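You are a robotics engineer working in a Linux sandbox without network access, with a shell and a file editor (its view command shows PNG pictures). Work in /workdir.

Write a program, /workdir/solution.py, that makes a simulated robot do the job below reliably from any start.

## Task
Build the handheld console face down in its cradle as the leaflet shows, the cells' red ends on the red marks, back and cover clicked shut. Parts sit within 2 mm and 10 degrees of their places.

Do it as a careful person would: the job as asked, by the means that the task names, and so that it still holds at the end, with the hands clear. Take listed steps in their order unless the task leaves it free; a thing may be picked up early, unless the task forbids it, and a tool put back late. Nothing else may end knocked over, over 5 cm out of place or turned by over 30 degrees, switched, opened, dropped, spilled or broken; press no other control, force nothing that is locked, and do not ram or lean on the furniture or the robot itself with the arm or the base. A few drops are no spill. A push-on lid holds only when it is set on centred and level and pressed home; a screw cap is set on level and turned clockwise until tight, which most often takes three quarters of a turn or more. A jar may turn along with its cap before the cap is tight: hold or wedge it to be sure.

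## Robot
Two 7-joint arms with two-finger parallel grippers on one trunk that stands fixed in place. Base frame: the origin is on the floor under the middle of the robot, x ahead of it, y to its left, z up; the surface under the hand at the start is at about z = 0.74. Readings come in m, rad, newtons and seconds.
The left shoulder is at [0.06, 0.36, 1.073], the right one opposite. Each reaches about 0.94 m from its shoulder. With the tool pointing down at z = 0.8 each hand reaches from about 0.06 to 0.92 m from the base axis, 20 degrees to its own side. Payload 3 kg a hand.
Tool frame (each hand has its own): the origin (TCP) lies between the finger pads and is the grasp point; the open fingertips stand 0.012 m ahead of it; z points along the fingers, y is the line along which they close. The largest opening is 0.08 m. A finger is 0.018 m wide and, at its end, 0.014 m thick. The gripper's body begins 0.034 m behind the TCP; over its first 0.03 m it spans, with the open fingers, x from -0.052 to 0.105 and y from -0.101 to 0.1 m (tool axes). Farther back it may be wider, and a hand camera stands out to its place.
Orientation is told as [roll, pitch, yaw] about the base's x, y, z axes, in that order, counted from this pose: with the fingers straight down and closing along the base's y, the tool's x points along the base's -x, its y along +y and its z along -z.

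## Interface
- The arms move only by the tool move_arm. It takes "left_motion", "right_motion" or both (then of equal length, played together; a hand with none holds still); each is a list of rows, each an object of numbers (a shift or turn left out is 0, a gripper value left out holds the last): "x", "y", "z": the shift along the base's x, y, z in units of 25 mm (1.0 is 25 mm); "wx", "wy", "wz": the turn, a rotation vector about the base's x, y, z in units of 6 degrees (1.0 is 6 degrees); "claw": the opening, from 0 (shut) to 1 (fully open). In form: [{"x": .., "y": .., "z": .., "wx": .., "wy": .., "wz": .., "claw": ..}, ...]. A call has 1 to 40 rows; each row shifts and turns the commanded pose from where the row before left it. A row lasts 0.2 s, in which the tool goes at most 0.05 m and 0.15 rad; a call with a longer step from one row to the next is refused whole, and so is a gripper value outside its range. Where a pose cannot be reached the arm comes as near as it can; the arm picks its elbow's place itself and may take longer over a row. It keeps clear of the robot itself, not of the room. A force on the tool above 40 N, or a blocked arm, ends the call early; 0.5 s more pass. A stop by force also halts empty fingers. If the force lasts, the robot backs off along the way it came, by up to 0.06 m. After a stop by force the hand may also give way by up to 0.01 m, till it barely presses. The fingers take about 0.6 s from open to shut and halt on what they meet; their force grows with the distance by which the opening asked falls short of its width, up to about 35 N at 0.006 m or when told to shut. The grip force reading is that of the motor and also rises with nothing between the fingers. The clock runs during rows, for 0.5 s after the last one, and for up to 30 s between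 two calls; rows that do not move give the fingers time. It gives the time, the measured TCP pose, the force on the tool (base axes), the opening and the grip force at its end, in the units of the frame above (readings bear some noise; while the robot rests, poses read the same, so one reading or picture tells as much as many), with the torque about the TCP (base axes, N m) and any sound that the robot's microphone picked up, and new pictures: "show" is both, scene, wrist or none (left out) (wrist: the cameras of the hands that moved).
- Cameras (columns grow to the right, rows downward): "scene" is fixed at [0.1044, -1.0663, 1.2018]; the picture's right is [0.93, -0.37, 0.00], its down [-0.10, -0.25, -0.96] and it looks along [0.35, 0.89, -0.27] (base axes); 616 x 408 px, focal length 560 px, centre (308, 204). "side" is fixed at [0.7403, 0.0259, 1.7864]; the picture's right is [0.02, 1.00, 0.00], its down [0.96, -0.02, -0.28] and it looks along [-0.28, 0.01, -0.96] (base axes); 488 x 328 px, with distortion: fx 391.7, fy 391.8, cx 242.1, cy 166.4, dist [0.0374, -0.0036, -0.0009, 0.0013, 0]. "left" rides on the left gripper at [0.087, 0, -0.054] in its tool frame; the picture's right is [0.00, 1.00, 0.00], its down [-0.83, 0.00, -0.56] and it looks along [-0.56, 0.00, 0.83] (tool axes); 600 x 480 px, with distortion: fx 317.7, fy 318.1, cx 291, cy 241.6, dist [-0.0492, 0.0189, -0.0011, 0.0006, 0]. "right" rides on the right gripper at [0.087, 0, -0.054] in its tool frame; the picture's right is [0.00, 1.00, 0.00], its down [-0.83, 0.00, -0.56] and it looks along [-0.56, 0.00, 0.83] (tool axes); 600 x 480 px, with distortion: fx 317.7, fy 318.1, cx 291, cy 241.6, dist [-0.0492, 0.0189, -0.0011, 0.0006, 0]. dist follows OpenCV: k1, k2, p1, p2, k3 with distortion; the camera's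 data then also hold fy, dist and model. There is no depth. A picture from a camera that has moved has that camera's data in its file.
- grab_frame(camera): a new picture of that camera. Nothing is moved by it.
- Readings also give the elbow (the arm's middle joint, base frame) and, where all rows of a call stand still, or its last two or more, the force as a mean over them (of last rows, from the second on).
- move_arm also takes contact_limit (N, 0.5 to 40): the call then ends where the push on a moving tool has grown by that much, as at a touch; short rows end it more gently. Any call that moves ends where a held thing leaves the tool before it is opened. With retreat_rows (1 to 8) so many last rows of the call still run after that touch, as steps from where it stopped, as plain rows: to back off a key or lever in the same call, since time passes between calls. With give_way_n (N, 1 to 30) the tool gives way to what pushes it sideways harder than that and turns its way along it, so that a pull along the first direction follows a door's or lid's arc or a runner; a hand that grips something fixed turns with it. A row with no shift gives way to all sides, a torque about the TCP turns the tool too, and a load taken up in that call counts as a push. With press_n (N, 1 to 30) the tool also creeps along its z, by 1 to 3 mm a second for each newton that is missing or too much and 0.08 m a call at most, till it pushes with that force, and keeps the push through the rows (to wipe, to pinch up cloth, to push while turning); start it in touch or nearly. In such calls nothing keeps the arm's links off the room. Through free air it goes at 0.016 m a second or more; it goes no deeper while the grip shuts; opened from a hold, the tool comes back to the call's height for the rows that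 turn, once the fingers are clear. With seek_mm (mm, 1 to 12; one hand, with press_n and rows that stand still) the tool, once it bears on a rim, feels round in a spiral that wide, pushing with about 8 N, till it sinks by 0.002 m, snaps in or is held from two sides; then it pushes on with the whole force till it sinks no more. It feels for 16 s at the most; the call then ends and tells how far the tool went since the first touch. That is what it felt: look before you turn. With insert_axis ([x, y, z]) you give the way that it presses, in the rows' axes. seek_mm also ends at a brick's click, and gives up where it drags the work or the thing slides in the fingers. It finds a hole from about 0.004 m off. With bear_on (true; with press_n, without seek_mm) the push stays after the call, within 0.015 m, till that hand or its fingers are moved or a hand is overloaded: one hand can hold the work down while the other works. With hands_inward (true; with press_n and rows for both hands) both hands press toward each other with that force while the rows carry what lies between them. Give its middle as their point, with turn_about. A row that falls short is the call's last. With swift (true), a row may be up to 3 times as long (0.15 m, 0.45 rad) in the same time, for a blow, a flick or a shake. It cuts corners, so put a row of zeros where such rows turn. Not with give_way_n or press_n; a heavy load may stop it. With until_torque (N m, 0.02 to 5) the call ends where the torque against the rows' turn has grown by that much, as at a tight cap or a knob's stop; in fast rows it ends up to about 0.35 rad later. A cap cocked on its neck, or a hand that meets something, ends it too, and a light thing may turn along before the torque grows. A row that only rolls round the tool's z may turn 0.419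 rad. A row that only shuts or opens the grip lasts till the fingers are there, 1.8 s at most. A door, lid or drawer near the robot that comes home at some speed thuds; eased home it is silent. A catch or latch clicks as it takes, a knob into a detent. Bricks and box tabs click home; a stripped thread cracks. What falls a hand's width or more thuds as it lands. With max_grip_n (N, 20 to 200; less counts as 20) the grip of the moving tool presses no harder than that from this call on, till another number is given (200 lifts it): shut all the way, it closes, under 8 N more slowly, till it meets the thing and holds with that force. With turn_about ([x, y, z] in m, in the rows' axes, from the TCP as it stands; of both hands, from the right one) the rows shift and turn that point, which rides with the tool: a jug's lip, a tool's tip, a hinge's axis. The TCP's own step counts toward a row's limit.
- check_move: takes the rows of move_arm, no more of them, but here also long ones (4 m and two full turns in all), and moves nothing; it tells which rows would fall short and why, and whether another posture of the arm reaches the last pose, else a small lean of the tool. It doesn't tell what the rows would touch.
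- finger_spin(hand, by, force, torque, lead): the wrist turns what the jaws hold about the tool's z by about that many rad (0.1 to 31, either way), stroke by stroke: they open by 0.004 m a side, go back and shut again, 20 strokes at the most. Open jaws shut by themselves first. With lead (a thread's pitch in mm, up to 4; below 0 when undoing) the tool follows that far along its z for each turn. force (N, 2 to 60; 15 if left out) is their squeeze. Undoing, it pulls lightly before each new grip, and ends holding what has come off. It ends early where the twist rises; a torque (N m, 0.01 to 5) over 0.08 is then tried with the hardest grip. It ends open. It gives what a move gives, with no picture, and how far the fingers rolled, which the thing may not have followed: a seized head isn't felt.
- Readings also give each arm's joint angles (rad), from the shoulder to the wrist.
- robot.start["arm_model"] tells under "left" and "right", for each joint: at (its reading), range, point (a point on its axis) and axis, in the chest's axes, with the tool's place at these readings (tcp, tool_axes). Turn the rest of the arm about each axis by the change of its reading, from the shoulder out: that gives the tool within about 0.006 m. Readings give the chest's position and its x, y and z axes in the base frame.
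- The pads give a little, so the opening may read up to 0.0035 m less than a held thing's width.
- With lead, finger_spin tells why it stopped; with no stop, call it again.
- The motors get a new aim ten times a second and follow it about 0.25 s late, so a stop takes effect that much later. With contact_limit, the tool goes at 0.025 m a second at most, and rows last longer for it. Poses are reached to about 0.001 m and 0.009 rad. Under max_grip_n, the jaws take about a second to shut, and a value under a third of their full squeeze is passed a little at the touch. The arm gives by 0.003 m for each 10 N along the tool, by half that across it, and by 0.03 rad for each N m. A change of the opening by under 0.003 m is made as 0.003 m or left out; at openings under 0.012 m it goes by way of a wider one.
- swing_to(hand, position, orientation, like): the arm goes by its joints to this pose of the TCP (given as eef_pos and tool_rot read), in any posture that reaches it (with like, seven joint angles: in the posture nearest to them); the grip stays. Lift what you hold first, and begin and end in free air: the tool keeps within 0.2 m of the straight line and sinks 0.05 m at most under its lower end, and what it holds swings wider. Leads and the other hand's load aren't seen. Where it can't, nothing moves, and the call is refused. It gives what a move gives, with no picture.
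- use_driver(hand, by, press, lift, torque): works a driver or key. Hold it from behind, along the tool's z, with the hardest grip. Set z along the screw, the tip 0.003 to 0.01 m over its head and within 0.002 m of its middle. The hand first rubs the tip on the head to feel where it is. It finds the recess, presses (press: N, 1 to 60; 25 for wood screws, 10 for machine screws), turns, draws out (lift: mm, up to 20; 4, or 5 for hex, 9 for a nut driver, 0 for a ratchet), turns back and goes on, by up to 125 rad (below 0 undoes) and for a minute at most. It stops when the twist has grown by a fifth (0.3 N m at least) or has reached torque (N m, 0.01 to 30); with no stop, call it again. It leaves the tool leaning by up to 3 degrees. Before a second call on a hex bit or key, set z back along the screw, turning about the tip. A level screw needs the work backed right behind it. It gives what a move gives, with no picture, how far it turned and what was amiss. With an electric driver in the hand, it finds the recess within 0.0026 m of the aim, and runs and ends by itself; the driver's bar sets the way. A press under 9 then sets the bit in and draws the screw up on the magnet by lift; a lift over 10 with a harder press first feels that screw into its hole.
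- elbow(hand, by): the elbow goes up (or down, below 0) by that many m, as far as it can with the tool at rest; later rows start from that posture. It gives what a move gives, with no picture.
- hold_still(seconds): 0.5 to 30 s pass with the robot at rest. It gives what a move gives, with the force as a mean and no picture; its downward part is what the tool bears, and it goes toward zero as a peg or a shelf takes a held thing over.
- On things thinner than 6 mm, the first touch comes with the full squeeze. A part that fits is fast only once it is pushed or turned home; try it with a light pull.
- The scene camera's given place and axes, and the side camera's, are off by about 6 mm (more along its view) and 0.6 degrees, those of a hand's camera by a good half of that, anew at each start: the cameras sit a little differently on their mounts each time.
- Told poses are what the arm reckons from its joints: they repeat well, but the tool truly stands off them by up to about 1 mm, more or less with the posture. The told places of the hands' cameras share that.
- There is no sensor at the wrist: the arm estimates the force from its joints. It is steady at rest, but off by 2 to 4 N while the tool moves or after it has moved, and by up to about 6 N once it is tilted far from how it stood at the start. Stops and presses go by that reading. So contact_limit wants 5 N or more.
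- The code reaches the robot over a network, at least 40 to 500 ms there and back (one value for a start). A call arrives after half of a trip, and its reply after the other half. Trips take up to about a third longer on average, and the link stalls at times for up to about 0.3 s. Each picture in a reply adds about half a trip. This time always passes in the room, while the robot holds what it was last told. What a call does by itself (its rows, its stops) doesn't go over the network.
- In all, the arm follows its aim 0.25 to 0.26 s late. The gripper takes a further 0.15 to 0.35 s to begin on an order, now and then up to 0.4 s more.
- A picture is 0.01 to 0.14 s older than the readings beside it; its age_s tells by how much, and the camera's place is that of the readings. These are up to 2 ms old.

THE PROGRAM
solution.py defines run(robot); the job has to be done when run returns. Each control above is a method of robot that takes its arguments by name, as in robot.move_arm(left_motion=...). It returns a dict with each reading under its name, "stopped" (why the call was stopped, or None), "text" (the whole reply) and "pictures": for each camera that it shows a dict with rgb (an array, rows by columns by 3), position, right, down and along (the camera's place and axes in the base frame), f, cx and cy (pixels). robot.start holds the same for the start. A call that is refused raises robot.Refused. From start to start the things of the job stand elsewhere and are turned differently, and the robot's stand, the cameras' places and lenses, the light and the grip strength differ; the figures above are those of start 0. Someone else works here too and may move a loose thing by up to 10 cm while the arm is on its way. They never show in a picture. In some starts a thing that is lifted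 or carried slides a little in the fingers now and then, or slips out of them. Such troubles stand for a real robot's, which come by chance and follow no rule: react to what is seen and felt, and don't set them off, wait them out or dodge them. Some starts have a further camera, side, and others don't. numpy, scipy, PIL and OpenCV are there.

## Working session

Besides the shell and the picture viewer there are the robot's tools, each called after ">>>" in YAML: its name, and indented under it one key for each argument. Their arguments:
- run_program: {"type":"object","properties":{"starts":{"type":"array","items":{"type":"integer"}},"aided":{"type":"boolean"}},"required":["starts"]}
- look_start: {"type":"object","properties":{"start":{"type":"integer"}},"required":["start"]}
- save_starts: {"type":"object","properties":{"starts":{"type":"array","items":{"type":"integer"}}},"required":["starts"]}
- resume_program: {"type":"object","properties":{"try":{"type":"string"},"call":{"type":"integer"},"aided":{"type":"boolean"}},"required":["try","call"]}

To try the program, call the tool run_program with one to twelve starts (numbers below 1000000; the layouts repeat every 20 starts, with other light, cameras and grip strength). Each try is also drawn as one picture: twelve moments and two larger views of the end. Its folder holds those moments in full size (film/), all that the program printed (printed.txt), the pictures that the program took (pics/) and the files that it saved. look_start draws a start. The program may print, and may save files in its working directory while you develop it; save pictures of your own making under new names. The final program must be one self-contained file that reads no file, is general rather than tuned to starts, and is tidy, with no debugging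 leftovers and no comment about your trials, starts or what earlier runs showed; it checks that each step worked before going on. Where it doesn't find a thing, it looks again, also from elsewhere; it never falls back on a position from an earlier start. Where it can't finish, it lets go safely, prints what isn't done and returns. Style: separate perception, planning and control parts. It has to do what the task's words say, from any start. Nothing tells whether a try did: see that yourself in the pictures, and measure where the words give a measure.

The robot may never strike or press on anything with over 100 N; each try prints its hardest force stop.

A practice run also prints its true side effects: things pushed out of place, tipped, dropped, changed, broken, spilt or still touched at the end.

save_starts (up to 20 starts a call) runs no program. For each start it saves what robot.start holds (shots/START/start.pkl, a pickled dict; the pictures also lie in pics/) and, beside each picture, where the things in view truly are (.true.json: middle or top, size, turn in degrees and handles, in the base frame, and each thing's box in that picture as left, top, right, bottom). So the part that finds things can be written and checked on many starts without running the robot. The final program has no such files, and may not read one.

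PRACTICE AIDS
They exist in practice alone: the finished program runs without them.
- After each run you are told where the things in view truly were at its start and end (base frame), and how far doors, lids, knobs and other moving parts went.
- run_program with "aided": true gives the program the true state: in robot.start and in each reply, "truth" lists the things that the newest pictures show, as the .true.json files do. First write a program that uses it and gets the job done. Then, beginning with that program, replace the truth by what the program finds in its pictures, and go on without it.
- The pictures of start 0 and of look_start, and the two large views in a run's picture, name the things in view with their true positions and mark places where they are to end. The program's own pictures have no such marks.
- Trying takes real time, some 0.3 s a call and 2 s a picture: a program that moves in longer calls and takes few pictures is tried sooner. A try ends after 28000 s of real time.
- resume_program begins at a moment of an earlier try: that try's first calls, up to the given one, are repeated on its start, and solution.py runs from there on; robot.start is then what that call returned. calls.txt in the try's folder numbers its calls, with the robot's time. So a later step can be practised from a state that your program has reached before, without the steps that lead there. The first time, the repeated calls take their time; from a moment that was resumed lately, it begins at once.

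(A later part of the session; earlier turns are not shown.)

```bash
cd /workdir; ls; wc -l src/*.py; cat src/a_geom.py src/b_models.py
```

```text
data
exp
pics
runs
shots
solution.py
src
start0
tools
view
   215 src/a_geom.py
   178 src/b_models.py
    27 src/c_hand.py
   228 src/d_vision.py
    51 src/dev_kit.py
   134 src/dev_view.py
   405 src/e_find.py
   344 src/f_plan.py
   221 src/g_control.py
   183 src/h_scout.py
   214 src/i_job.py
  2200 total
from collections import namedtuple
from copy import copy
from functools import cached_property, lru_cache
from itertools import islice, product

import cv2
import numpy as np
from scipy.spatial import ConvexHull
from scipy.spatial.transform import Rotation

# ======================================================================
# Geometry. Lengths are in mm, angles in degrees, poses are 4 x 4 matrices.
# ======================================================================

EX, EY, EZ = np.eye(3)


def unit(v):
    return v / np.linalg.norm(v, axis=-1, keepdims=True)


def frame(position=(0, 0, 0), axes=np.eye(3)):
    pose = np.eye(4)
    pose[:3, :3], pose[:3, 3] = axes, position
    return pose


def turn(axis, degrees):
    return frame(axes=Rotation.from_rotvec(np.radians(degrees) * np.asarray(axis, float)).as_matrix())


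def level(x, y, z, yaw=0.0):
    return frame((x, y, z)) @ turn(EZ, yaw)


def inverse(pose):
    return frame(-pose[:3, :3].T @ pose[:3, 3], pose[:3, :3].T)


def carry(pose, points):
    return np.asarray(points, float) @ pose[:3, :3].T + pose[:3, 3]


def shifted(pose, by):
    return frame(pose[:3, 3] + by, pose[:3, :3])


def nudged(pose, twist):
    """The pose shifted by twist[:3] and turned about its own origin by twist[3:] (rad)."""
    return frame(pose[:3, 3] + twist[:3], Rotation.from_rotvec(twist[3:]).as_matrix() @ pose[:3, :3])


def twist_between(a, b):
    return np.r_[b[:3, 3] - a[:3, 3], Rotation.from_matrix(b[:3, :3] @ a[:3, :3].T).as_rotvec()]


def gap_between(a, b):
    """Distance and angle from one pose to another."""
    twist = twist_between(a, b)
    return np.linalg.norm(twist[:3]), np.degrees(np.linalg.norm(twist[3:]))


def yaw_of(pose):
    return np.degrees(np.arctan2(pose[1, 0] - pose[0, 1], pose[0, 0] + pose[1, 1]))


def tilt_of(pose):
    return np.degrees(np.arccos(np.clip(pose[2, 2], -1, 1)))


def wrap(degrees):
    return (degrees + 180) % 360 - 180


class Solid:
    """A box, or a cylinder round its z. Its role is 'body', 'hole' or 'print'."""

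    def __init__(self, pose, half, is_round=False, role='body'):
        self.pose, self.half, self.is_round, self.role = pose, np.array(half, float), is_round, role

    def moved(self, pose):
        return Solid(pose @ self.pose, self.half, self.is_round, self.role)

    def distance(self, points):
        """Signed distance of points from the surface, below zero inside."""
        p = (points - self.pose[:3, 3]) @ self.pose[:3, :3]
        if self.is_round:
            q = np.stack([np.hypot(p[..., 0], p[..., 1]) - self.half[0], abs(p[..., 2]) - self.half[2]], -1)
        else:
            q = abs(p) - self.half
        return np.linalg.norm(np.maximum(q, 0), axis=-1) + np.minimum(q.max(-1), 0)

    def pierce(self, starts, rays, margin):
        """How far along each ray it enters and leaves the solid, grown by the margin."""
        starts = (starts - self.pose[:3, 3]) @ self.pose[:3, :3]
        rays = rays @ self.pose[:3, :3] + 1e-7
        half = self.half + margin
        a, b = (-half - starts) / rays, (half - starts) / rays
        enter, leave = np.minimum(a, b).max(-1), np.maximum(a, b).min(-1)
        if self.is_round:
            starts, rays = starts[..., :2], rays[..., :2]
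            square = (rays ** 2).sum(-1)
            middle = -(rays * starts).sum(-1) / square
            root = np.sqrt(np.maximum(middle ** 2 - ((starts ** 2).sum(-1) - half[0] ** 2) / square, 0))
            enter, leave = np.maximum(enter, middle - root), np.minimum(leave, middle + root)
        return enter, leave

    def hides(self, points, eye, margin=-0.08):
        """Which of the points have this solid between themselves and the eye."""
        enter, leave = self.pierce(eye, points - eye, margin)
        return (enter < leave) & (enter < 1) & (leave > 0)

    def edges(self, step):
        """Points along the edges, each with the normals of the two faces that meet there."""
        rows = []
        ends = (-1, 1) if self.role == 'body' else (1,)
        if self.is_round:
            count = max(12, int(2 * np.pi * self.half[0] / step))
            angle = np.arange(count) * 2 * np.pi / count
            out = np.c_[np.cos(angle), np.sin(angle), 0 * angle]
            for s in ends:
                rows.append(np.stack([out * self.half[0] + s * self.half[2] * EZ, out, 0 * out + s * EZ], 1))
        else:
            axes = np.eye(3)
            for i, j, k in ((0, 1, 2), (1, 0, 2), (2, 0, 1))[:3 if self.role == 'body' else 2]:
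                count = max(1, int(round(2 * self.half[i] / step)))
                line = ((np.arange(count) + 0.5) * 2 / count - 1)[:, None] * self.half[i] * axes[i]
                for sj in (-1, 1):
                    for sk in ends if k == 2 else (-1, 1):
                        a, b = sj * axes[j], sk * axes[k]
                        rows.append(np.stack([line + (a + b) * self.half, 0 * line + a, 0 * line + b], 1))
        rows = np.concatenate(rows) @ self.pose[:3, :3].T
        return rows[:, 0] + self.pose[:3, 3], rows[:, 1], rows[:, 2]

    def limbs(self, eye, step):
        """The two outline lines of a cylinder's side, as points and tangents."""
        e = (eye - self.pose[:3, 3]) @ self.pose[:3, :3]
        spread = np.arccos(min(1.0, self.half[0] / max(np.hypot(e[0], e[1]), 1e-6)))
        count = max(1, int(round(2 * self.half[2] / step)))
        line = ((np.arange(count) + 0.5) * 2 / count - 1)[:, None] * self.half[2] * EZ
        angles = np.arctan2(e[1], e[0]) + np.array([-spread, spread])
        points = np.concatenate([line + self.half[0] * np.array([np.cos(a), np.sin(a), 0]) for a in angles])
        return carry(self.pose, points), np.tile(self.pose[:3, 2], (len(points), 1))

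    def skin(self, step):
        """Points spread over the surface."""
        grid = np.stack(np.meshgrid(*[np.linspace(-h, h, int(2 * h / step) + 2) for h in self.half]), -1)
        points = grid.reshape(-1, 3)
        points = points[(abs(points) > self.half - 1e-6).any(1)]
        if self.is_round:
            points[:, :2] *= (abs(points[:, :2]).max(1) / (np.hypot(*points[:, :2].T) + 1e-9))[:, None]
        return carry(self.pose, points)


def box(x, y, z, role='body'):
    """A box from its ranges; a single number r stands for (-r, r)."""
    low, high = np.array([sorted(r) if np.ndim(r) else (-r, r) for r in (x, y, z)], float).T
    return Solid(frame((low + high) / 2), (high - low) / 2, role=role)


def disc(x, y, radius, z, role='body'):
    return Solid(frame((x, y, (z[0] + z[1]) / 2)), (radius, radius, abs(z[1] - z[0]) / 2), True, role)


def rounded_block(x, y, height, radius):
    """The solids of a block whose upper and upright edges are rounded."""
    x, y, z = x - radius, y - radius, height - radius
    solids = [box(x + radius, y, (0, z)), box(x, y + radius, (0, z)), box(x, y, (0, height))]
    for s in (-1, 1):
        solids += [disc(s * x, -z, radius, (-y, y)).moved(turn(EX, -90)), disc(-z, s * y, radius, (-x, x)).moved(turn(EY, 90)),
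                   disc(s * x, y, radius, (0, z)), disc(s * x, -y, radius, (0, z))]
    return solids


class Shape:
    """A rigid thing made of solids, with the points on its edges that a camera can follow."""

    def __init__(self, solids, step=1.0):
        self.solids, self.step = solids, step
        self.bodies = [s for s in solids if s.role == 'body']
        points, tangents = [], []
        for solid in solids:
            p, a, b = solid.edges(step)
            filled = sum(self.contains(p + 0.1 * (i * a + j * b)).astype(int) for i in (-1, 1) for j in (-1, 1))
            real = filled == 2 if solid.role == 'print' else filled % 2 == 1
            points.append(p[real])
            tangents.append(np.cross(a, b)[real])
        self.points, self.tangents = np.concatenate(points), np.concatenate(tangents)
        self.skin = np.concatenate([s.skin(2 * step) for s in self.bodies])
        self.hull = self.skin[ConvexHull(self.skin).vertices]
        self.radius = np.linalg.norm(self.hull - (self.hull.min(0) + self.hull.max(0)) / 2, axis=1).max()

    def contains(self, points):
        inside = np.any([s.distance(points) < 0 for s in self.bodies], 0)
        for solid in self.solids:
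            if solid.role == 'hole':
                inside &= solid.distance(points) > 0
        return inside

    def placed(self, pose):
        return [s.moved(pose) for s in self.bodies]

    def squeezed(self, direction, share):
        """The shape with a share of its size along one of its axes."""
        scale = 1 - (1 - share) * np.round(direction) ** 2
        return Shape([Solid(frame(s.pose[:3, 3] * scale), s.half * (1 if s.is_round else scale), s.is_round, s.role)
                      for s in self.solids], self.step)

    def seen_edges(self, eye):
        """The edge points and tangents that an eye (in the shape's axes) sees."""
        limbs = [s.limbs(eye, self.step) for s in self.bodies if s.is_round]
        points = np.concatenate([self.points] + [p for p, _ in limbs])
        tangents = np.concatenate([self.tangents] + [t for _, t in limbs])
        seen = ~np.any([s.hides(points, eye) for s in self.bodies], 0)
        return points[seen], tangents[seen]
from a_geom import *

# ======================================================================
# The kit and its bench. Each part is drawn as it lies in the finished console,
# with its origin in the middle of its underside; x points to the shoulder keys.
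# Seats and fixtures are told from the middle of the front shell's underside.
# ======================================================================

SIDES = (-1, 1)
TABLE, BOARD = -20.0, -6.0
PROJECT_BOARD = box((-185, 125), 360, (TABLE, BOARD))
LEAFLET = box((0, 200), 210, (0, 330)).moved(frame((124, 0, TABLE)) @ turn(EY, 30.3))
BEYOND_TABLE = box((-3000, -248), 3000, (TABLE, TABLE + 1))
CRADLE = ([box((40.5 * s, 51.3 * s), 14, (BOARD, 8.6)) for s in SIDES]
          + [box(14, (80.8 * s, 91.3 * s), (BOARD, 8.6)) for s in SIDES])
FIXTURES = [box(1500, 1500, (TABLE - 20, TABLE)), PROJECT_BOARD, LEAFLET] + CRADLE


def front_shell_solids():
    solids = [box(40, 80, (0, 2.5)), box((-12, 28), 29, (0, 2.5), 'print'),
              box((-40, -37.5), 80, (0, 13.5)), box((37.5, 40), 40.5, (0, 13.5)),
              box((-12, 20), (-70, -38), (0, 6)), box((-10.5, 19.5), (38, 70), (0, 6)), box((-33, -21), 17, (0, 6)),
              box((-7.9, 15.9), (-58.4, -49.6), (-1, 6), 'hole'), box((-0.4, 8.4), (-65.9, -42.1), (-1, 6), 'hole'),
              disc(-2, 46, 5.3, (-1, 6), 'hole'), disc(11, 62, 5.3, (-1, 6), 'hole'),
              disc(-24.5, 55, 11.5, (0, 6)), disc(-24.5, 55, 9.4, (2.5, 6), 'hole')]
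    for s in SIDES:
        solids += [box(40, (77.5 * s, 80 * s), (0, 13.5)), box((37.5, 40), (67.5 * s, 80 * s), (0, 13.5)),
                   box((-29.9, -24.1), (3.1 * s, 12.9 * s), (-1, 6), 'hole'), disc(25.6, 70 * s, 2.55, (0, 13.5)),
                   box((-12, 28), (31.4 * s, 33.3 * s), (0, 6)), box((-16.4, -14.4), (20 * s, 30 * s), (0, 6)),
                   box((30.4, 32.5), (20 * s, 30 * s), (0, 6)), box((31.3, 33.5), (44 * s, 64 * s), (0, 8)),
                   box((34.3, 36.9), (20 * s, 34 * s), (0, 16.8)), box((-36.9, -34.3), (20 * s, 34 * s), (0, 16.8)),
                   box(8, (74.3 * s, 76.9 * s), (0, 16.8))]
    for y in (30, -60):
        solids += [disc(-25, y, 4, (0, 13.5)), disc(-25, y, 2, (0, 20))]
    for x, y in ((-6.5, 64), (15.5, 44), (-8.5, -41.5), (16.5, -66.5)):
        solids += [disc(x, y, 2.7, (0, 8.2)), disc(x, y, 1.5, (0, 12.6))]
    return solids


FRONT_SHELL = Shape(front_shell_solids(), 1.5)
SHELL_OUTLINE = Shape(FRONT_SHELL.solids[:3] + [box(40, (77.5 * s, 80 * s), (0, 13.5)) for s in SIDES], 2)


def back_shell_solids():
    solids = rounded_block(40, 80, 12, 3.2) + [box((25.2, 34.8), 29.8, (0, 12), 'print'), box(1, 22, (0, 18.5))]
    for s in SIDES:
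        solids += [box(18.8, (27.2 * s, 29 * s), (0, 22)), box((-4 * s, -14 * s), (12 * s, 24 * s), (0, 12), 'print')]
        solids += [box((17 * t, 18.8 * t), (10 * s, 29 * s), (0, 22)) for t in SIDES]
    return solids


LETTERING = box((-20, -4), (-70, -42), (26, 26.3))


def pad_solids(holes, domes):
    return ([box(16.5, 17, (0, 2))] + [disc(x, y, 1.9, (-1, 2), 'hole') for x, y in holes]
            + [disc(x, y, 3.3, (0, 4)) for x, y in domes] + [disc(x, y, 1.9, (0, 4), 'print') for x, y in domes])


class Hold:
    """Two opposite faces of a part that the fingers can pinch.

    The faces lie `width` apart round `middle`; `half` is their half length and half height. The angles are those of
    the closing line from the part's y; without any, it runs along the part's z. The fingertips overlap the faces by
    `bites` (least, most); a thin flange that is bitten deeply catches in the pads' grooves. A soft sheet is only
    squeezed a little, and the fingertips may graze what it lies on.
    """

    def __init__(self, width, middle, half, angles, bites, slides=(0,), soft=False):
        self.width, self.half, self.slides = width, np.array(half), slides
        self.soft = soft
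        self.closing, self.graze = (width - 2.5, 1.6) if soft else (0.0, 0.0)
        self.from_above = angles is not None
        self.angles = [angle + flip for angle in (angles if self.from_above else [0]) for flip in (0, 180)]
        self.base = frame(middle) @ turn(EX, 0 if self.from_above else 90)
        self.bite, self.extra = bites[0], bites[1] - bites[0]


class Part:
    """A part of the kit. `ways` are its turns that look and fit alike; `colours` tells the least share of each.

    One that clicks `lodges` so high over its seat till it is pushed. At its middle, where that is done, it is `crown` high.
    """

    def __init__(self, name, colours, solids, seat, ways, holds, marks=(), lodges=0.0, crown=None):
        self.name, self.colours, self.seat, self.ways, self.holds, self.marks = name, colours, seat, ways, holds, marks
        self.lodges, self.soft = lodges, holds[0].soft
        self.shape = Shape(solids, 0.8 if max(s.half.max() for s in solids) < 20 else 1.5)
        low, high = self.shape.hull.min(0), self.shape.hull.max(0)
        self.size = np.r_[high[:2] - low[:2], high[2]]
        self.middle, self.crown = self.size[2] / 2 * EZ, crown or self.size[2]
        self.skin = np.r_[self.shape.skin, self.shape.hull[self.shape.hull[:, 2] < low[2] + 0.01] * (1, 1, 0)]
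        self.steadiness = 1.0 if self.size[:2].min() > 30 else 0.1

    @cached_property
    def nips(self):
        """Shallow holds on each solid of the part, for where the fingers cannot get at its proper ones."""
        nips = []
        for solid in self.shape.bodies:
            x, y, z = solid.half
            across = [(2 * x, (1, z), range(0, 180, 15))] if solid.is_round else [(2 * y, (x, z), [0]), (2 * x, (y, z), [90])]
            for width, half, angles in across + [(2 * z, np.array([x, y]) * (0.7 if solid.is_round else 1), None)]:
                if width < 72:
                    nips.append(Hold(width, (0, 0, 0), half, angles, (1.4, 4), soft=self.soft and width > 10))
                    nips[-1].base = solid.pose @ nips[-1].base
        return nips

    def angle_between(self, a, b):
        """The least turn from one lie of the part to another."""
        likeness = np.einsum('ij,wij->w', a[:3, :3], b[:3, :3] @ self.ways[:, :3, :3]).max()
        return np.degrees(np.arccos(np.clip((likeness - 1) / 2, -1, 1)))

    def upright(self, pose):
        """The same lie of the part, told in the way that leans least."""
        return max((pose @ way for way in self.ways), key=lambda p: round(p[2, 2], 6))


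def turns(count, axis=EZ, height=0.0):
    return np.array([frame(height * EZ) @ turn(axis, 360 * k / count) @ frame(-height * EZ) for k in range(count)])


ROUND = turns(24)
ALL_ANGLES = np.arange(0, 180, 7.5)


def kit():
    """The parts in the leaflet's order. The small ones are drawn without the chamfer at their foot."""
    key = [disc(0, 0, 6.55, (8.2, 10)), disc(0, 0, 4.4, (0.5, 8.2))]
    cross = [disc(0, 0, 14, (8, 10)), box(11.3, 3.85, (1.2, 8)), box(3.85, 11.3, (1.2, 8))]
    shoulder = [box((-4.5, -1.7), 15.35, (1, 10)), box((-1.7, 4.5), 13, (1, 10)),
                box((-2.2, -1.2), 13, (-5, -1), 'print').moved(turn(EX, 180))]
    strip = [box(4.55, 16.05, (8.7, 10)), box(2.5, (3.45, 12.5), (1, 8.7)), box(2.5, (-12.5, -3.45), (1, 8.7))]
    speaker = [disc(0, 0, 9, (0.5, 3)), disc(0, 0, 6.9, (3, 8))]
    screen = [box(22.1, 31.1, (0.4, 5.5)), box((5.1, 22.1), 11, (0, 5.5), 'print')]
    teal = pad_solids([(-11, 10), (11, -10)], [(6.5, 8), (-6.5, -8)])
    purple = pad_solids([(-12.5, 12.5), (12.5, -12.5)], [(8, 0), (-8, 0), (0, 8), (0, -8)])
    circuit = [box(31, 72, (0, 1.6)), box((5.4, 18.9), 27.8, (0, 8.6)),
               disc(-25, 30, 2.4, (-1, 1.6), 'hole'), disc(-25, -60, 2.4, (-1, 1.6), 'hole')]
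    cell = [s.moved(frame((0, 0, 7)) @ turn(EX, -90))
            for s in (disc(0, 0, 6.8, (-25, 23.8)), disc(0, 0, 2.5, (23.8, 25)), disc(0, 0, 6.8, (-25, 11), 'print'))]

    dark, yellow, banded = dict(black=0.3, grey=0), dict(yellow=0.3, orange=0), dict(black=0.3, red=0.06, grey=0)
    red_end = [('red', (0, 17, 7))]
    by_flange = [Hold(13, (0, 0, 9), (1, 1), ALL_ANGLES, (2.4, 3.4)), Hold(10, (0, 0, 5), (3.5, 3.5), None, (3, 6))]
    by_sides = [Hold(9, (0, 0, 5), (13, 5), [90], (3, 6)), Hold(31, (-3, 0, 5), (1.5, 5), [0], (4, 8)),
                Hold(26, (1.4, 0, 5), (3.1, 5), [0], (3, 5)), Hold(10, (0, 0, 5), (4.5, 13), None, (3.5, 7))]
    by_edges = [Hold(33, (0, 0, 1), (17, 1), [90], (2.4, 3.2), (0, -4, 4, -8, 8), soft=True),
                Hold(34, (0, 0, 1), (16.5, 1), [0], (2.4, 3.2), (0, -4, 4, -8, 8), soft=True)]
    by_ends = [Hold(50, (0, 0, 7), (2.5, 2.5), [0], (4, 5.5))]
    return [
        Part('blue key', dict(blue=0.3), key, level(-2, 46, -2), ROUND, by_flange),
        Part('red key', dict(red=0.3), key, level(11, 62, -2), ROUND, by_flange),
        Part('cross key', dark, cross, level(4, -54, -2), turns(4),
             [Hold(28, (0, 0, 9), (1, 1), ALL_ANGLES, (2.4, 3.4)), Hold(10, (0, 0, 5), (7, 7), None, (6, 10))]),
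        Part('left shoulder key', dark, shoulder, level(38.5, 54, 2.7), turns(1), by_sides),
        Part('right shoulder key', dark, shoulder, level(38.5, -54, 2.7), turns(1), by_sides),
        Part('start key strip', dict(white=0.3, grey=0), strip, level(-27, 0, -2.5), turns(2),
             [Hold(9, (0, 0, 9.25), (16, 0.75), [90], (2.4, 3.4)),
              Hold(32, (0, 0, 9.25), (4.5, 0.75), [0], (2.4, 3.4), (0, -5, 5)),
              Hold(10, (0, 0, 5), (2.5, 12.5), None, (3, 5))]),
        Part('loudspeaker', dict(black=0.1, grey=0, white=0), speaker, level(-24.5, 55, 3.3), ROUND,
             [Hold(13.8, (0, 0, 5.5), (1, 2.5), ALL_ANGLES, (2.4, 4.2)),
              Hold(18, (0, 0, 1.5), (1, 1.5), ALL_ANGLES, (2.2, 4)), Hold(8, (0, 0, 4), (5.5, 5.5), None, (4, 8))]),
        Part('screen', dict(orange=0.04, tan=0, grey=0, white=0), screen, level(8, 0, 3.3), turns(1),
             [Hold(62, (0, 0, 2.75), (22, 2.75), [0], (2.6, 4.5), (0, -4.5, 4.5)),
              Hold(44, (0, 0, 2.75), (31, 2.75), [90], (2.6, 4.5))]),
        Part('teal pad', dict(teal=0.3), teal, level(4.5, 54, 8.2), turns(2), by_edges),
        Part('purple pad', dict(purple=0.3), purple, level(4, -54, 8.2), turns(2), by_edges),
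        Part('circuit board', dict(green=0.3), circuit, level(0, 0, 13.5), turns(1),
             [Hold(13.5, (12.15, 0, 5.1), (27.8, 3.5), [90], (4, 6)),
              Hold(55.6, (12.15, 0, 5.1), (6.75, 3.5), [0], (4, 6))]),
        Part('back shell', yellow, back_shell_solids(), level(0, 0, 14.3), turns(1),
             [Hold(58, (0, 0, 17), (18, 5), [0], (6.5, 8.5))], lodges=1.2, crown=18.7),
        Part('near cell', banded, cell, level(-9, 0, 26.3), turns(72, EY, 7), by_ends, red_end, lodges=5.6),
        Part('far cell', banded, cell, level(9, 0, 26.3, 180), turns(72, EY, 7), by_ends, red_end, lodges=5.6),
        Part('cover', yellow, rounded_block(22, 32, 18, 2.5), level(0, 0, 26.1), turns(2),
             [Hold(44, (0, 0, 9), (32, 9), [90], (10, 13)), Hold(64, (0, 0, 9), (22, 9), [0], (10, 13))],
             lodges=1.2)]
```

```bash
cd /workdir; cat src/f_plan.py src/c_hand.py
```

```text
from e_find import *

# ======================================================================
# Planning: reach, room, routes, viewpoints and grasps.
# ======================================================================

SHOULDER = dict(left=np.array([60.0, 360, 1073]), right=np.array([60.0, -360, 1073]))
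MIDDLE_SWING = dict(left=-45.0, right=45.0)
NO_LOAD = np.empty((0, 3))


def bearing(side, hand):
    """The yaw at which the wrist would be in the middle of its range."""
    x, y, _ = hand[:3, 3] - SHOULDER[side]
    return np.degrees(np.arctan2(y, x)) + MIDDLE_SWING[side]


def swing(side, hand):
    """How far the wrist is turned from the middle of its range."""
    return wrap(yaw_of(hand @ DOWN) - bearing(side, hand))


def wrist_of(hand):
    return carry(hand, (0, 0, -207))


def slack(side, hand):
    """The length of arm that is left over with the hand at this pose."""
    wrist = wrist_of(hand) - SHOULDER[side]
    along = wrist @ hand[:3, 2]
    return 708 - np.hypot(np.linalg.norm(wrist - along * hand[:3, 2]) - 88, along)


def in_reach(side, hand):
    return slack(side, hand) > 0 and abs(swing(side, hand)) < 150


def poses_between(side, start, end, step=40.0):
    """Poses on the straight way from start to end, turning the way round that the wrist allows."""
    yaws = [bearing(side, pose) + swing(side, pose) for pose in (start, end)]
    leans = [twist_between(np.eye(4), pose @ DOWN @ turn(EZ, -yaw)) for pose, yaw in zip((start, end), yaws)]
    change = leans[1] - leans[0]
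    count = int(max(np.linalg.norm(change[:3]) / step,
                    (abs(yaws[1] - yaws[0]) + np.degrees(np.linalg.norm(change[3:]))) / (0.2 * step))) + 1
    return [nudged(np.eye(4), leans[0] + t * change) @ turn(EZ, yaws[0] + t * (yaws[1] - yaws[0])) @ DOWN
            for t in np.arange(1, count + 1) / count]


class Relief:
    """The height of whatever stands highest at each place of a square, with the solids grown by a margin."""

    def __init__(self, solids, middle, half, cell, margin, headroom):
        self.corner, self.cell = np.array(middle[:2]) - half, cell
        self.heights = np.zeros((int(2 * half / cell) + 1,) * 2)
        for solid in solids:
            extent = abs(solid.pose[:2, :3]) @ (solid.half + margin)
            low, high = (np.clip(self.index(solid.pose[:2, 3] + s * extent) + (s > 0), 0, len(self.heights)) for s in SIDES)
            if (high > low).all():
                places = np.stack(np.mgrid[low[0]:high[0], low[1]:high[1], 0:1], -1)[:, :, 0] * cell + (*self.corner, 0)
                enter, leave = solid.pierce(places, EZ, margin)
                patch = self.heights[low[0]:high[0], low[1]:high[1]]
                np.maximum(patch, np.where(enter < leave, leave - margin + headroom, 0), out=patch)

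    def index(self, places):
        return np.rint((places - self.corner) / self.cell).astype(int)

    def room(self, points):
        """By how much the points could sink together before one meets something."""
        i, j = np.clip(self.index(points[:, :2]), 0, len(self.heights) - 1).T
        return (points[:, 2] - self.heights[i, j]).min()


@lru_cache(maxsize=None)
def hand_skin(inner, outer):
    """Points on the fingertips, and on the rest of the hand."""
    return (np.concatenate([s.skin(2) for s in fingertips(inner, outer)]),
            np.concatenate([s.skin(7) for s in shanks(outer)] + [s.skin(14) for s in PALM[:-2]]
                           + [s.skin(40) for s in PALM[-2:]]))


class Site:
    """The things on the bench, coarse all over and fine round one place, for trying the hand in."""

    def __init__(self, solids, middle=(0, 0), margin=1.0):
        self.solids, self.middle, self.margin = solids, middle, margin
        self.coarse = Relief(solids, (600, 0), 750, 3, 8, 2.5)

    @cached_property
    def fine(self):
        return Relief(self.solids, self.middle, 100, 0.5, self.margin, 0.6)

    def room(self, hand, inner, outer):
        """By how much the hand could sink while its fingers go from one opening to the other."""
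        tips, rest = hand_skin(inner, outer)
        return min(self.fine.room(carry(hand, tips)), self.coarse.room(carry(hand, rest)))

    def headroom(self, hand, opening=FULL_OPENING, load=NO_LOAD):
        """By how much the travelling hand, with the points of its load, clears everything."""
        tips, rest = hand_skin(opening, opening)
        return self.coarse.room(carry(hand, np.concatenate([tips[::5], rest, load])))

    def route(self, side, start, end, opening=FULL_OPENING, load=NO_LOAD):
        """Poses that lead from start to end: up as little as need be, across, and down."""
        detours = [[], [hand_pose((min(start[0, 3], end[0, 3]) - 120, (start[1, 3] + end[1, 3]) / 2, 0))]]
        low, high = sorted((start[2, 3], end[2, 3]))
        for rise, detour in sorted(product(range(0, 300, 10), detours), key=lambda o: o[0] + 60 * len(o[1])):
            heights = [max(pose[2, 3], low + rise) for pose in (start, end)]
            heights[1:1] = [max(heights)] * len(detour)
            stops = [shifted(pose, (z - pose[2, 3]) * EZ) for pose, z in zip([start, *detour, end], heights)]
            way = (pose for a, b in zip(stops, stops[1:]) for pose in [a] + poses_between(side, a, b, 20))
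            if all(self.headroom(pose, opening, load) > 6 for pose in way):
                break
        return stops + [end]

    def in_sight(self, target, eye):
        return not any(s.hides(target, eye) for s in self.solids if s.distance(target) > 8)


def looking(target, distance, yaw, pitch):
    """The hand's pose that has the target in the middle of its camera's picture."""
    hand = hand_pose((0, 0, 0), yaw, pitch)
    return shifted(hand, target - carry(hand @ LENS, (0, 0, distance)))


def viewpoints(side, site, hand, target, distance, count, spread=0.0):
    """Hand poses that show the target: first from above, then from sides as unlike as little turning allows."""
    options, chosen = [], []
    for yaw, pitch in product(range(0, 360, 20), (34, 22, 8, -8, -22)):
        for farther in (0, 25, 60):
            pose = looking(target, distance + farther, yaw, pitch)
            if in_reach(side, pose) and site.headroom(pose) > 5 and site.in_sight(target, carry(pose, LENS[:3, 3])):
                cramp = max(0, 350 - np.linalg.norm((wrist_of(pose) - SHOULDER[side])[:2]))
                options.append((pose, 0.4 * farther + 30 * (pitch < -10) + 0.2 * cramp))
                break

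    def axis(pose):
        return (pose @ LENS)[:3, 2]

    def unlike(pose):
        return min(np.degrees(np.arccos(min(1.0, axis(pose) @ axis(c)))) + spread * gap_between(pose, c)[1] for c in chosen)

    def worth(pose, fault):
        effort = abs(swing(side, pose) - swing(side, (chosen or [hand])[-1]))
        if not chosen:
            return -np.degrees(np.arccos(min(1.0, -axis(pose)[2]))) - 0.08 * effort - fault
        return unlike(pose) - 0.12 * effort - fault

    while options and len(chosen) < count:
        chosen.append(max(options, key=lambda option: worth(*option))[0])
        options = [(pose, fault) for pose, fault in options if unlike(pose) > 11]
    return chosen


Transfer = namedtuple('Transfer', 'seats side hold grasp opening goal drop')
SEATING_PITCHES = (0, -5, 5, -10, 10, -15, 15, -22, 22, -30, 30)


def released(hold):
    """The opening that lets go of a part."""
    return max(hold.width + 3.6, 13.0)


def release_room(site, hand, hold):
    """By how much the hand could sink while it lets go; the fingers may overshoot their opening."""
    return site.room(hand, hold.width, released(hold) + 4) - 0.5


def grasp_at(hold, angle, pitch, spot, slide=0.0):
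    """The hand's pose in the part's axes, at the least bite on a spot of the faces, which slides across the pad."""
    back = np.array([np.sin(np.radians(pitch)), np.cos(np.radians(pitch))]) + 1e-9
    border = min((hold.half * np.sign(back) - spot) / back)
    return (hold.base @ turn(EZ, angle) @ hand_pose((spot[0], 0, spot[1]), 0, pitch)
            @ frame((slide, 0, hold.bite - border - TIP)))


def set_on(part, pose, place):
    """The pose shifted so that the part stands just over the place."""
    return shifted(pose, place - np.r_[carry(pose, part.middle)[:2], carry(pose, part.skin)[:, 2].min() - 0.4])


def strain(side, hand):
    """A cost that grows as the arm nears the end of its reach or its wrist's range."""
    return max(0, 30 - slack(side, hand)) / 30 + max(0, abs(swing(side, hand)) - 120) / 30


class Planner:
    """Plans how a part gets from where it lies into its seat, or to a better place to be taken from."""

    def __init__(self, bench, part, pose, side, boxes, margin):
        self.bench, self.part, self.pose, self.side = bench, part, pose, side
        self.solids = bench.fixed() + boxes
        self.around = Site(self.solids, pose[:3, 3], margin)
        self.with_part = Site(part.shape.placed(pose), pose[:3, 3])
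        self.seat = bench.shell @ part.seat

    @cached_property
    def seat_grasps(self):
        """(cost, side, hold, grasp, room) of the grasps with which the part can be let go over its seat."""
        site, found = Site(self.bench.fixed(), self.seat[:3, 3]), []
        for hold in (hold for hold in self.part.holds[:2] if hold.from_above):
            for angle, pitch, slide in product(hold.angles, SEATING_PITCHES, hold.slides):
                grasp = grasp_at(hold, angle, pitch, (slide, 0))
                sides = [side for side in SHOULDER if in_reach(side, self.seat @ grasp)]
                if sides:
                    room = release_room(site, self.seat @ grasp, hold)
                    cost = max(0, -room) + 0.22 * abs(pitch) + 0.03 * abs(slide) - 0.2 * np.clip(room, 0, hold.extra)
                    found += [(cost + strain(side, self.seat @ grasp), side, hold, grasp, room) for side in sides]
        return sorted(found, key=lambda f: f[0])

    def take(self, pose, hold, grasp, spare):
        """The grasp, made deeper by up to the spare length, and the opening to approach with; or None."""
        def room(deeper, opening):
            hand = pose @ grasp @ frame(deeper * EZ)
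            skin = carry(inverse(hand) @ pose, self.part.skin)
            if any(tip.distance(skin).min() < 0.4 for tip in fingertips(hold.width + 2, opening)):
                return -np.inf
            return min(self.around.room(hand, hold.width, opening), self.with_part.room(hand, opening, opening))

        for opening in (min(FULL_OPENING, hold.width + 9), hold.width + 4):
            if room(0, opening) >= -hold.graze:
                deeper = np.clip(min(spare, room(0, opening)), 0, hold.extra)
                return grasp @ frame(deeper * EZ * (room(deeper, opening) > -0.01)), opening
        return None

    def transfers(self, places, leeway, lean):
        """The ways to go on with the part, the best first. If it leans by more than so much, it is set upright first."""
        if tilt_of(self.pose) < lean:
            yield from islice(self.seatings(leeway), 6)
        for place in places():
            yield from islice(self.restagings(place), 3)
        if tilt_of(self.pose) < 30:
            yield from islice(self.seatings(15), 12)

    def seatings(self, leeway):
        """Transfers straight into the seat that cost at most the leeway more than the best grasp, the best first."""
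        options = []
        for cost, side, hold, grasp, room in self.seat_grasps:
            if cost < self.seat_grasps[0][0] + leeway and len(options) < 1500:
                for way in self.part.ways:
                    hand = self.pose @ way @ grasp
                    if hand[2, 2] < -0.8 and in_reach(side, hand):
                        effort = 0.003 * abs(swing(side, hand) - swing(side, self.seat @ grasp)) + 0.3 * (side != self.side)
                        options.append((cost + effort + strain(side, hand) + 0.03 * tilt_of(hand @ DOWN), side, hold, grasp, room, way))
        for _, side, hold, grasp, room, way in sorted(options, key=lambda o: o[0]):
            taken = self.take(self.pose @ way, hold, grasp, room)
            if taken:
                yield Transfer(True, side, hold, way @ taken[0], taken[1], self.part.seat @ inverse(way), max(0, -room))

    def restagings(self, place):
        """Transfers that set the part down at the place as nearly upright as can be, the best first."""
        site, options = Site(self.solids, place), []
        puts = (-30, -24, -18, -12, -6, 0, 6, 12, 18, 24, 30, 36, 42, 47)
        ups = np.array([hand_pose((0, 0, 0), 0, put)[2, :3] for put in puts])
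        for hold in self.part.holds:
            spots = [k * hold.half * (hold.half == hold.half.max()) for k in (0, -0.6, 0.6, -1, 1)[:5 if hold.half.max() > 8 else 1]]
            for angle, pitch in product(hold.angles, range(-180, 180, 6)):
                axes = hold.base @ hand_pose((0, 0, 0), angle, pitch)
                lean, roll = tilt_of(self.pose @ axes @ DOWN), abs(self.pose[2] @ axes[:, 1])
                if lean < 50 and roll < 0.6:
                    up = ups @ axes[:3, :3].T
                    lie = np.degrees(np.arccos(np.clip((up @ self.part.ways[:, :3, 2].T).max(1), -1, 1)))
                    costs = (0.1 * lie + 0.3 * (up @ (self.part.middle - self.part.shape.hull).T).max(1)
                             + 0.02 * (lean + np.abs(puts)) + 4 * roll)
                    options += [(costs[k] + 0.06 * abs(slide) + 0.1 * abs(spot).sum(), puts[k], hold, (angle, pitch, spot, slide))
                                for k, spot, slide in product(np.argsort(costs)[:3], spots, (0, -3, 3, -6, 6))]
        for _, put, hold, manner in sorted(options, key=lambda o: o[0]):
            grasp = grasp_at(hold, *manner)
            sides = [side for side in sorted(SHOULDER, key=lambda s: s != self.side) if in_reach(side, self.pose @ grasp)]
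            if sides and self.take(self.pose, hold, grasp, 0):
                for side in sorted(sides, key=lambda s: strain(s, self.pose @ grasp)):
                    transfer = self.set_down(site, side, hold, grasp, put, place)
                    if transfer:
                        yield transfer

    def rescues(self, place):
        """Transfers that take the part by whatever the fingers can reach of it, and set it down as it is at the place."""
        options, middle = [], carry(self.pose, self.part.middle)
        for hold in self.part.nips:
            spots = [k * hold.half * (hold.half == hold.half.max()) for k in (0, -0.5, 0.5, -1, 1)[:5 if hold.half.max() > 8 else 1]]
            for angle, pitch in product(hold.angles, range(-180, 180, 12)):
                axes = self.pose @ hold.base @ hand_pose((0, 0, 0), angle, pitch)
                lean, roll = tilt_of(axes @ DOWN), abs(axes[2, 1])
                for spot, slide in product(spots, (0, -4, 4, -7, 7)) if lean < 46 and roll < 0.6 else ():
                    grasp = grasp_at(hold, angle, pitch, spot, slide)
                    lever = np.linalg.norm((carry(self.pose @ hold.base @ turn(EZ, angle), (spot[0], 0, spot[1])) - middle)[:2])
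                    options.append((0.02 * lean + 2 * roll + 0.1 * abs(slide) + 0.05 * lever + 2 / (1 + hold.width), hold, grasp))
        goal = set_on(self.part, self.pose, place)
        for _, hold, grasp in sorted(options, key=lambda o: o[0]):
            sides = [side for side in SHOULDER if in_reach(side, self.pose @ grasp) and in_reach(side, goal @ grasp)]
            taken = sides and self.take(self.pose, hold, grasp, hold.extra)
            if taken:
                side = min(sides, key=lambda s: strain(s, self.pose @ grasp) + 0.3 * (s != self.side))
                yield Transfer(False, side, hold, *taken, inverse(self.bench.shell) @ goal, 0)

    def set_down(self, site, side, hold, grasp, pitch, place):
        """The transfer that ends with the hand at this pitch and the part on the place, turned as for its seat; or None."""
        def goal_at(yaw):
            return set_on(self.part, hand_pose((0, 0, 0), yaw, pitch) @ inverse(grasp), place)

        def awkwardness(goal):
            turned = min(abs(wrap(yaw_of(goal @ way) - yaw_of(self.seat))) for way in self.part.ways[:4])
            return strain(side, goal @ grasp) + 0.003 * (turned + abs(swing(side, goal @ grasp) - swing(side, self.pose @ grasp)))

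        for goal in sorted((g for g in map(goal_at, range(0, 360, 15)) if in_reach(side, g @ grasp)), key=awkwardness):
            room = site.room(goal @ grasp, hold.width, released(hold))
            if room > -1.0 - hold.graze and site.fine.room(carry(goal, self.part.skin)) > -1:
                deeper, opening = self.take(self.pose, hold, grasp, room)
                return Transfer(False, side, hold, deeper, opening, inverse(self.bench.shell) @ goal, max(0, -room))
        return None


def is_obstructed(bench, part, transfer):
    """Whether a loose thing is in the way of the part or the hand where the transfer ends."""
    goal, hold = bench.shell @ transfer.goal, transfer.hold
    site = Site(bench.boxes, goal[:3, 3])
    return not transfer.seats and min(site.fine.room(carry(goal, part.skin)),
                                      site.room(goal @ transfer.grasp, hold.width, released(hold))) < -1


def pressing(bench, part, sides):
    """The side and pose of a shut hand on the middle of the seated part that has room to sink, and that room."""
    seat = bench.shell @ part.seat
    site, top = Site(bench.fixed(), seat[:3, 3], 1.5), carry(seat, (part.crown + TIP) * EZ)
    hands = [hand_pose(top, yaw_of(seat) + yaw) for yaw in range(0, 360, 180 if part.lodges else 15)]

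    def cost(side, hand, room):
        return strain(side, hand) + 0.002 * abs(swing(side, hand)) + 0.3 * (side != sides[0]) - min(2, room)

    return min(((side, hand, site.room(hand, 0, 0)) for side in sides for hand in hands), key=lambda option: cost(*option))


def free_places(bench, sides, near, radius=0.0):
    """Places on the board that the arms reach well, those with room to spare for this radius and near a point first."""
    solids = bench.boxes + bench.console_screens() + bench.placed([LEAFLET])
    places = carry(bench.cradle, [(x, y, BOARD) for x in range(-150, 80, 10) for y in range(-300, 301, 10)])
    room = np.min([solid.distance(places + 3 * EZ) for solid in solids], 0)
    far = np.max([np.linalg.norm((places - SHOULDER[side])[:, :2], axis=1) for side in sides], 0)
    way = sum(np.linalg.norm(places - point, axis=1) for point in (bench.cradle[:3, 3], near))
    worth = np.minimum(room, max(70, radius + 15)) - np.maximum(far - 700, 0) - 0.02 * way
    chosen = []
    for place in places[np.argsort(-worth)[:400]]:
        if all(np.linalg.norm(place - other) > 45 for other in chosen):
            chosen.append(place)
    return chosen[:4]
from b_models import *

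# ======================================================================
# The hand, in the tool's axes.
# ======================================================================

DOWN = np.diag([-1.0, 1.0, -1.0, 1.0])
TIP = 12.2
FINGER_HALF, FINGER_THICK, FULL_OPENING = 8.75, 14.5, 80.0
LENS = frame((87, 0, -54)) @ turn(EY, -34.2) @ turn(EZ, 90)
PALM = [box(32, 101, (-100, -34)), box((-52, -32), 13, (-80, -40)), box((32, 99), 25, (-85, -47)),
        box((32, 108), 25, (-85, -62)), disc(0, 0, 65, (-160, -100)), disc(0, 0, 110, (-260, -175))]


def hand_pose(position, yaw=0.0, pitch=0.0):
    """Fingers down; at no yaw the camera is on the robot's side, and pitch raises it."""
    return frame(position) @ turn(EZ, yaw) @ turn(EY, pitch) @ DOWN


def fingertips(inner, outer=None):
    """The room that the fingertips take while they go from one opening to another."""
    outer = inner if outer is None else outer
    return [box(FINGER_HALF, (s * inner / 2, s * (outer / 2 + FINGER_THICK)), (-5.6, TIP)) for s in SIDES]


def shanks(opening):
    return [box(10.5, (s * (opening / 2 + 8), s * (opening / 2 + 27)), (-34, -5.6)) for s in SIDES]
```

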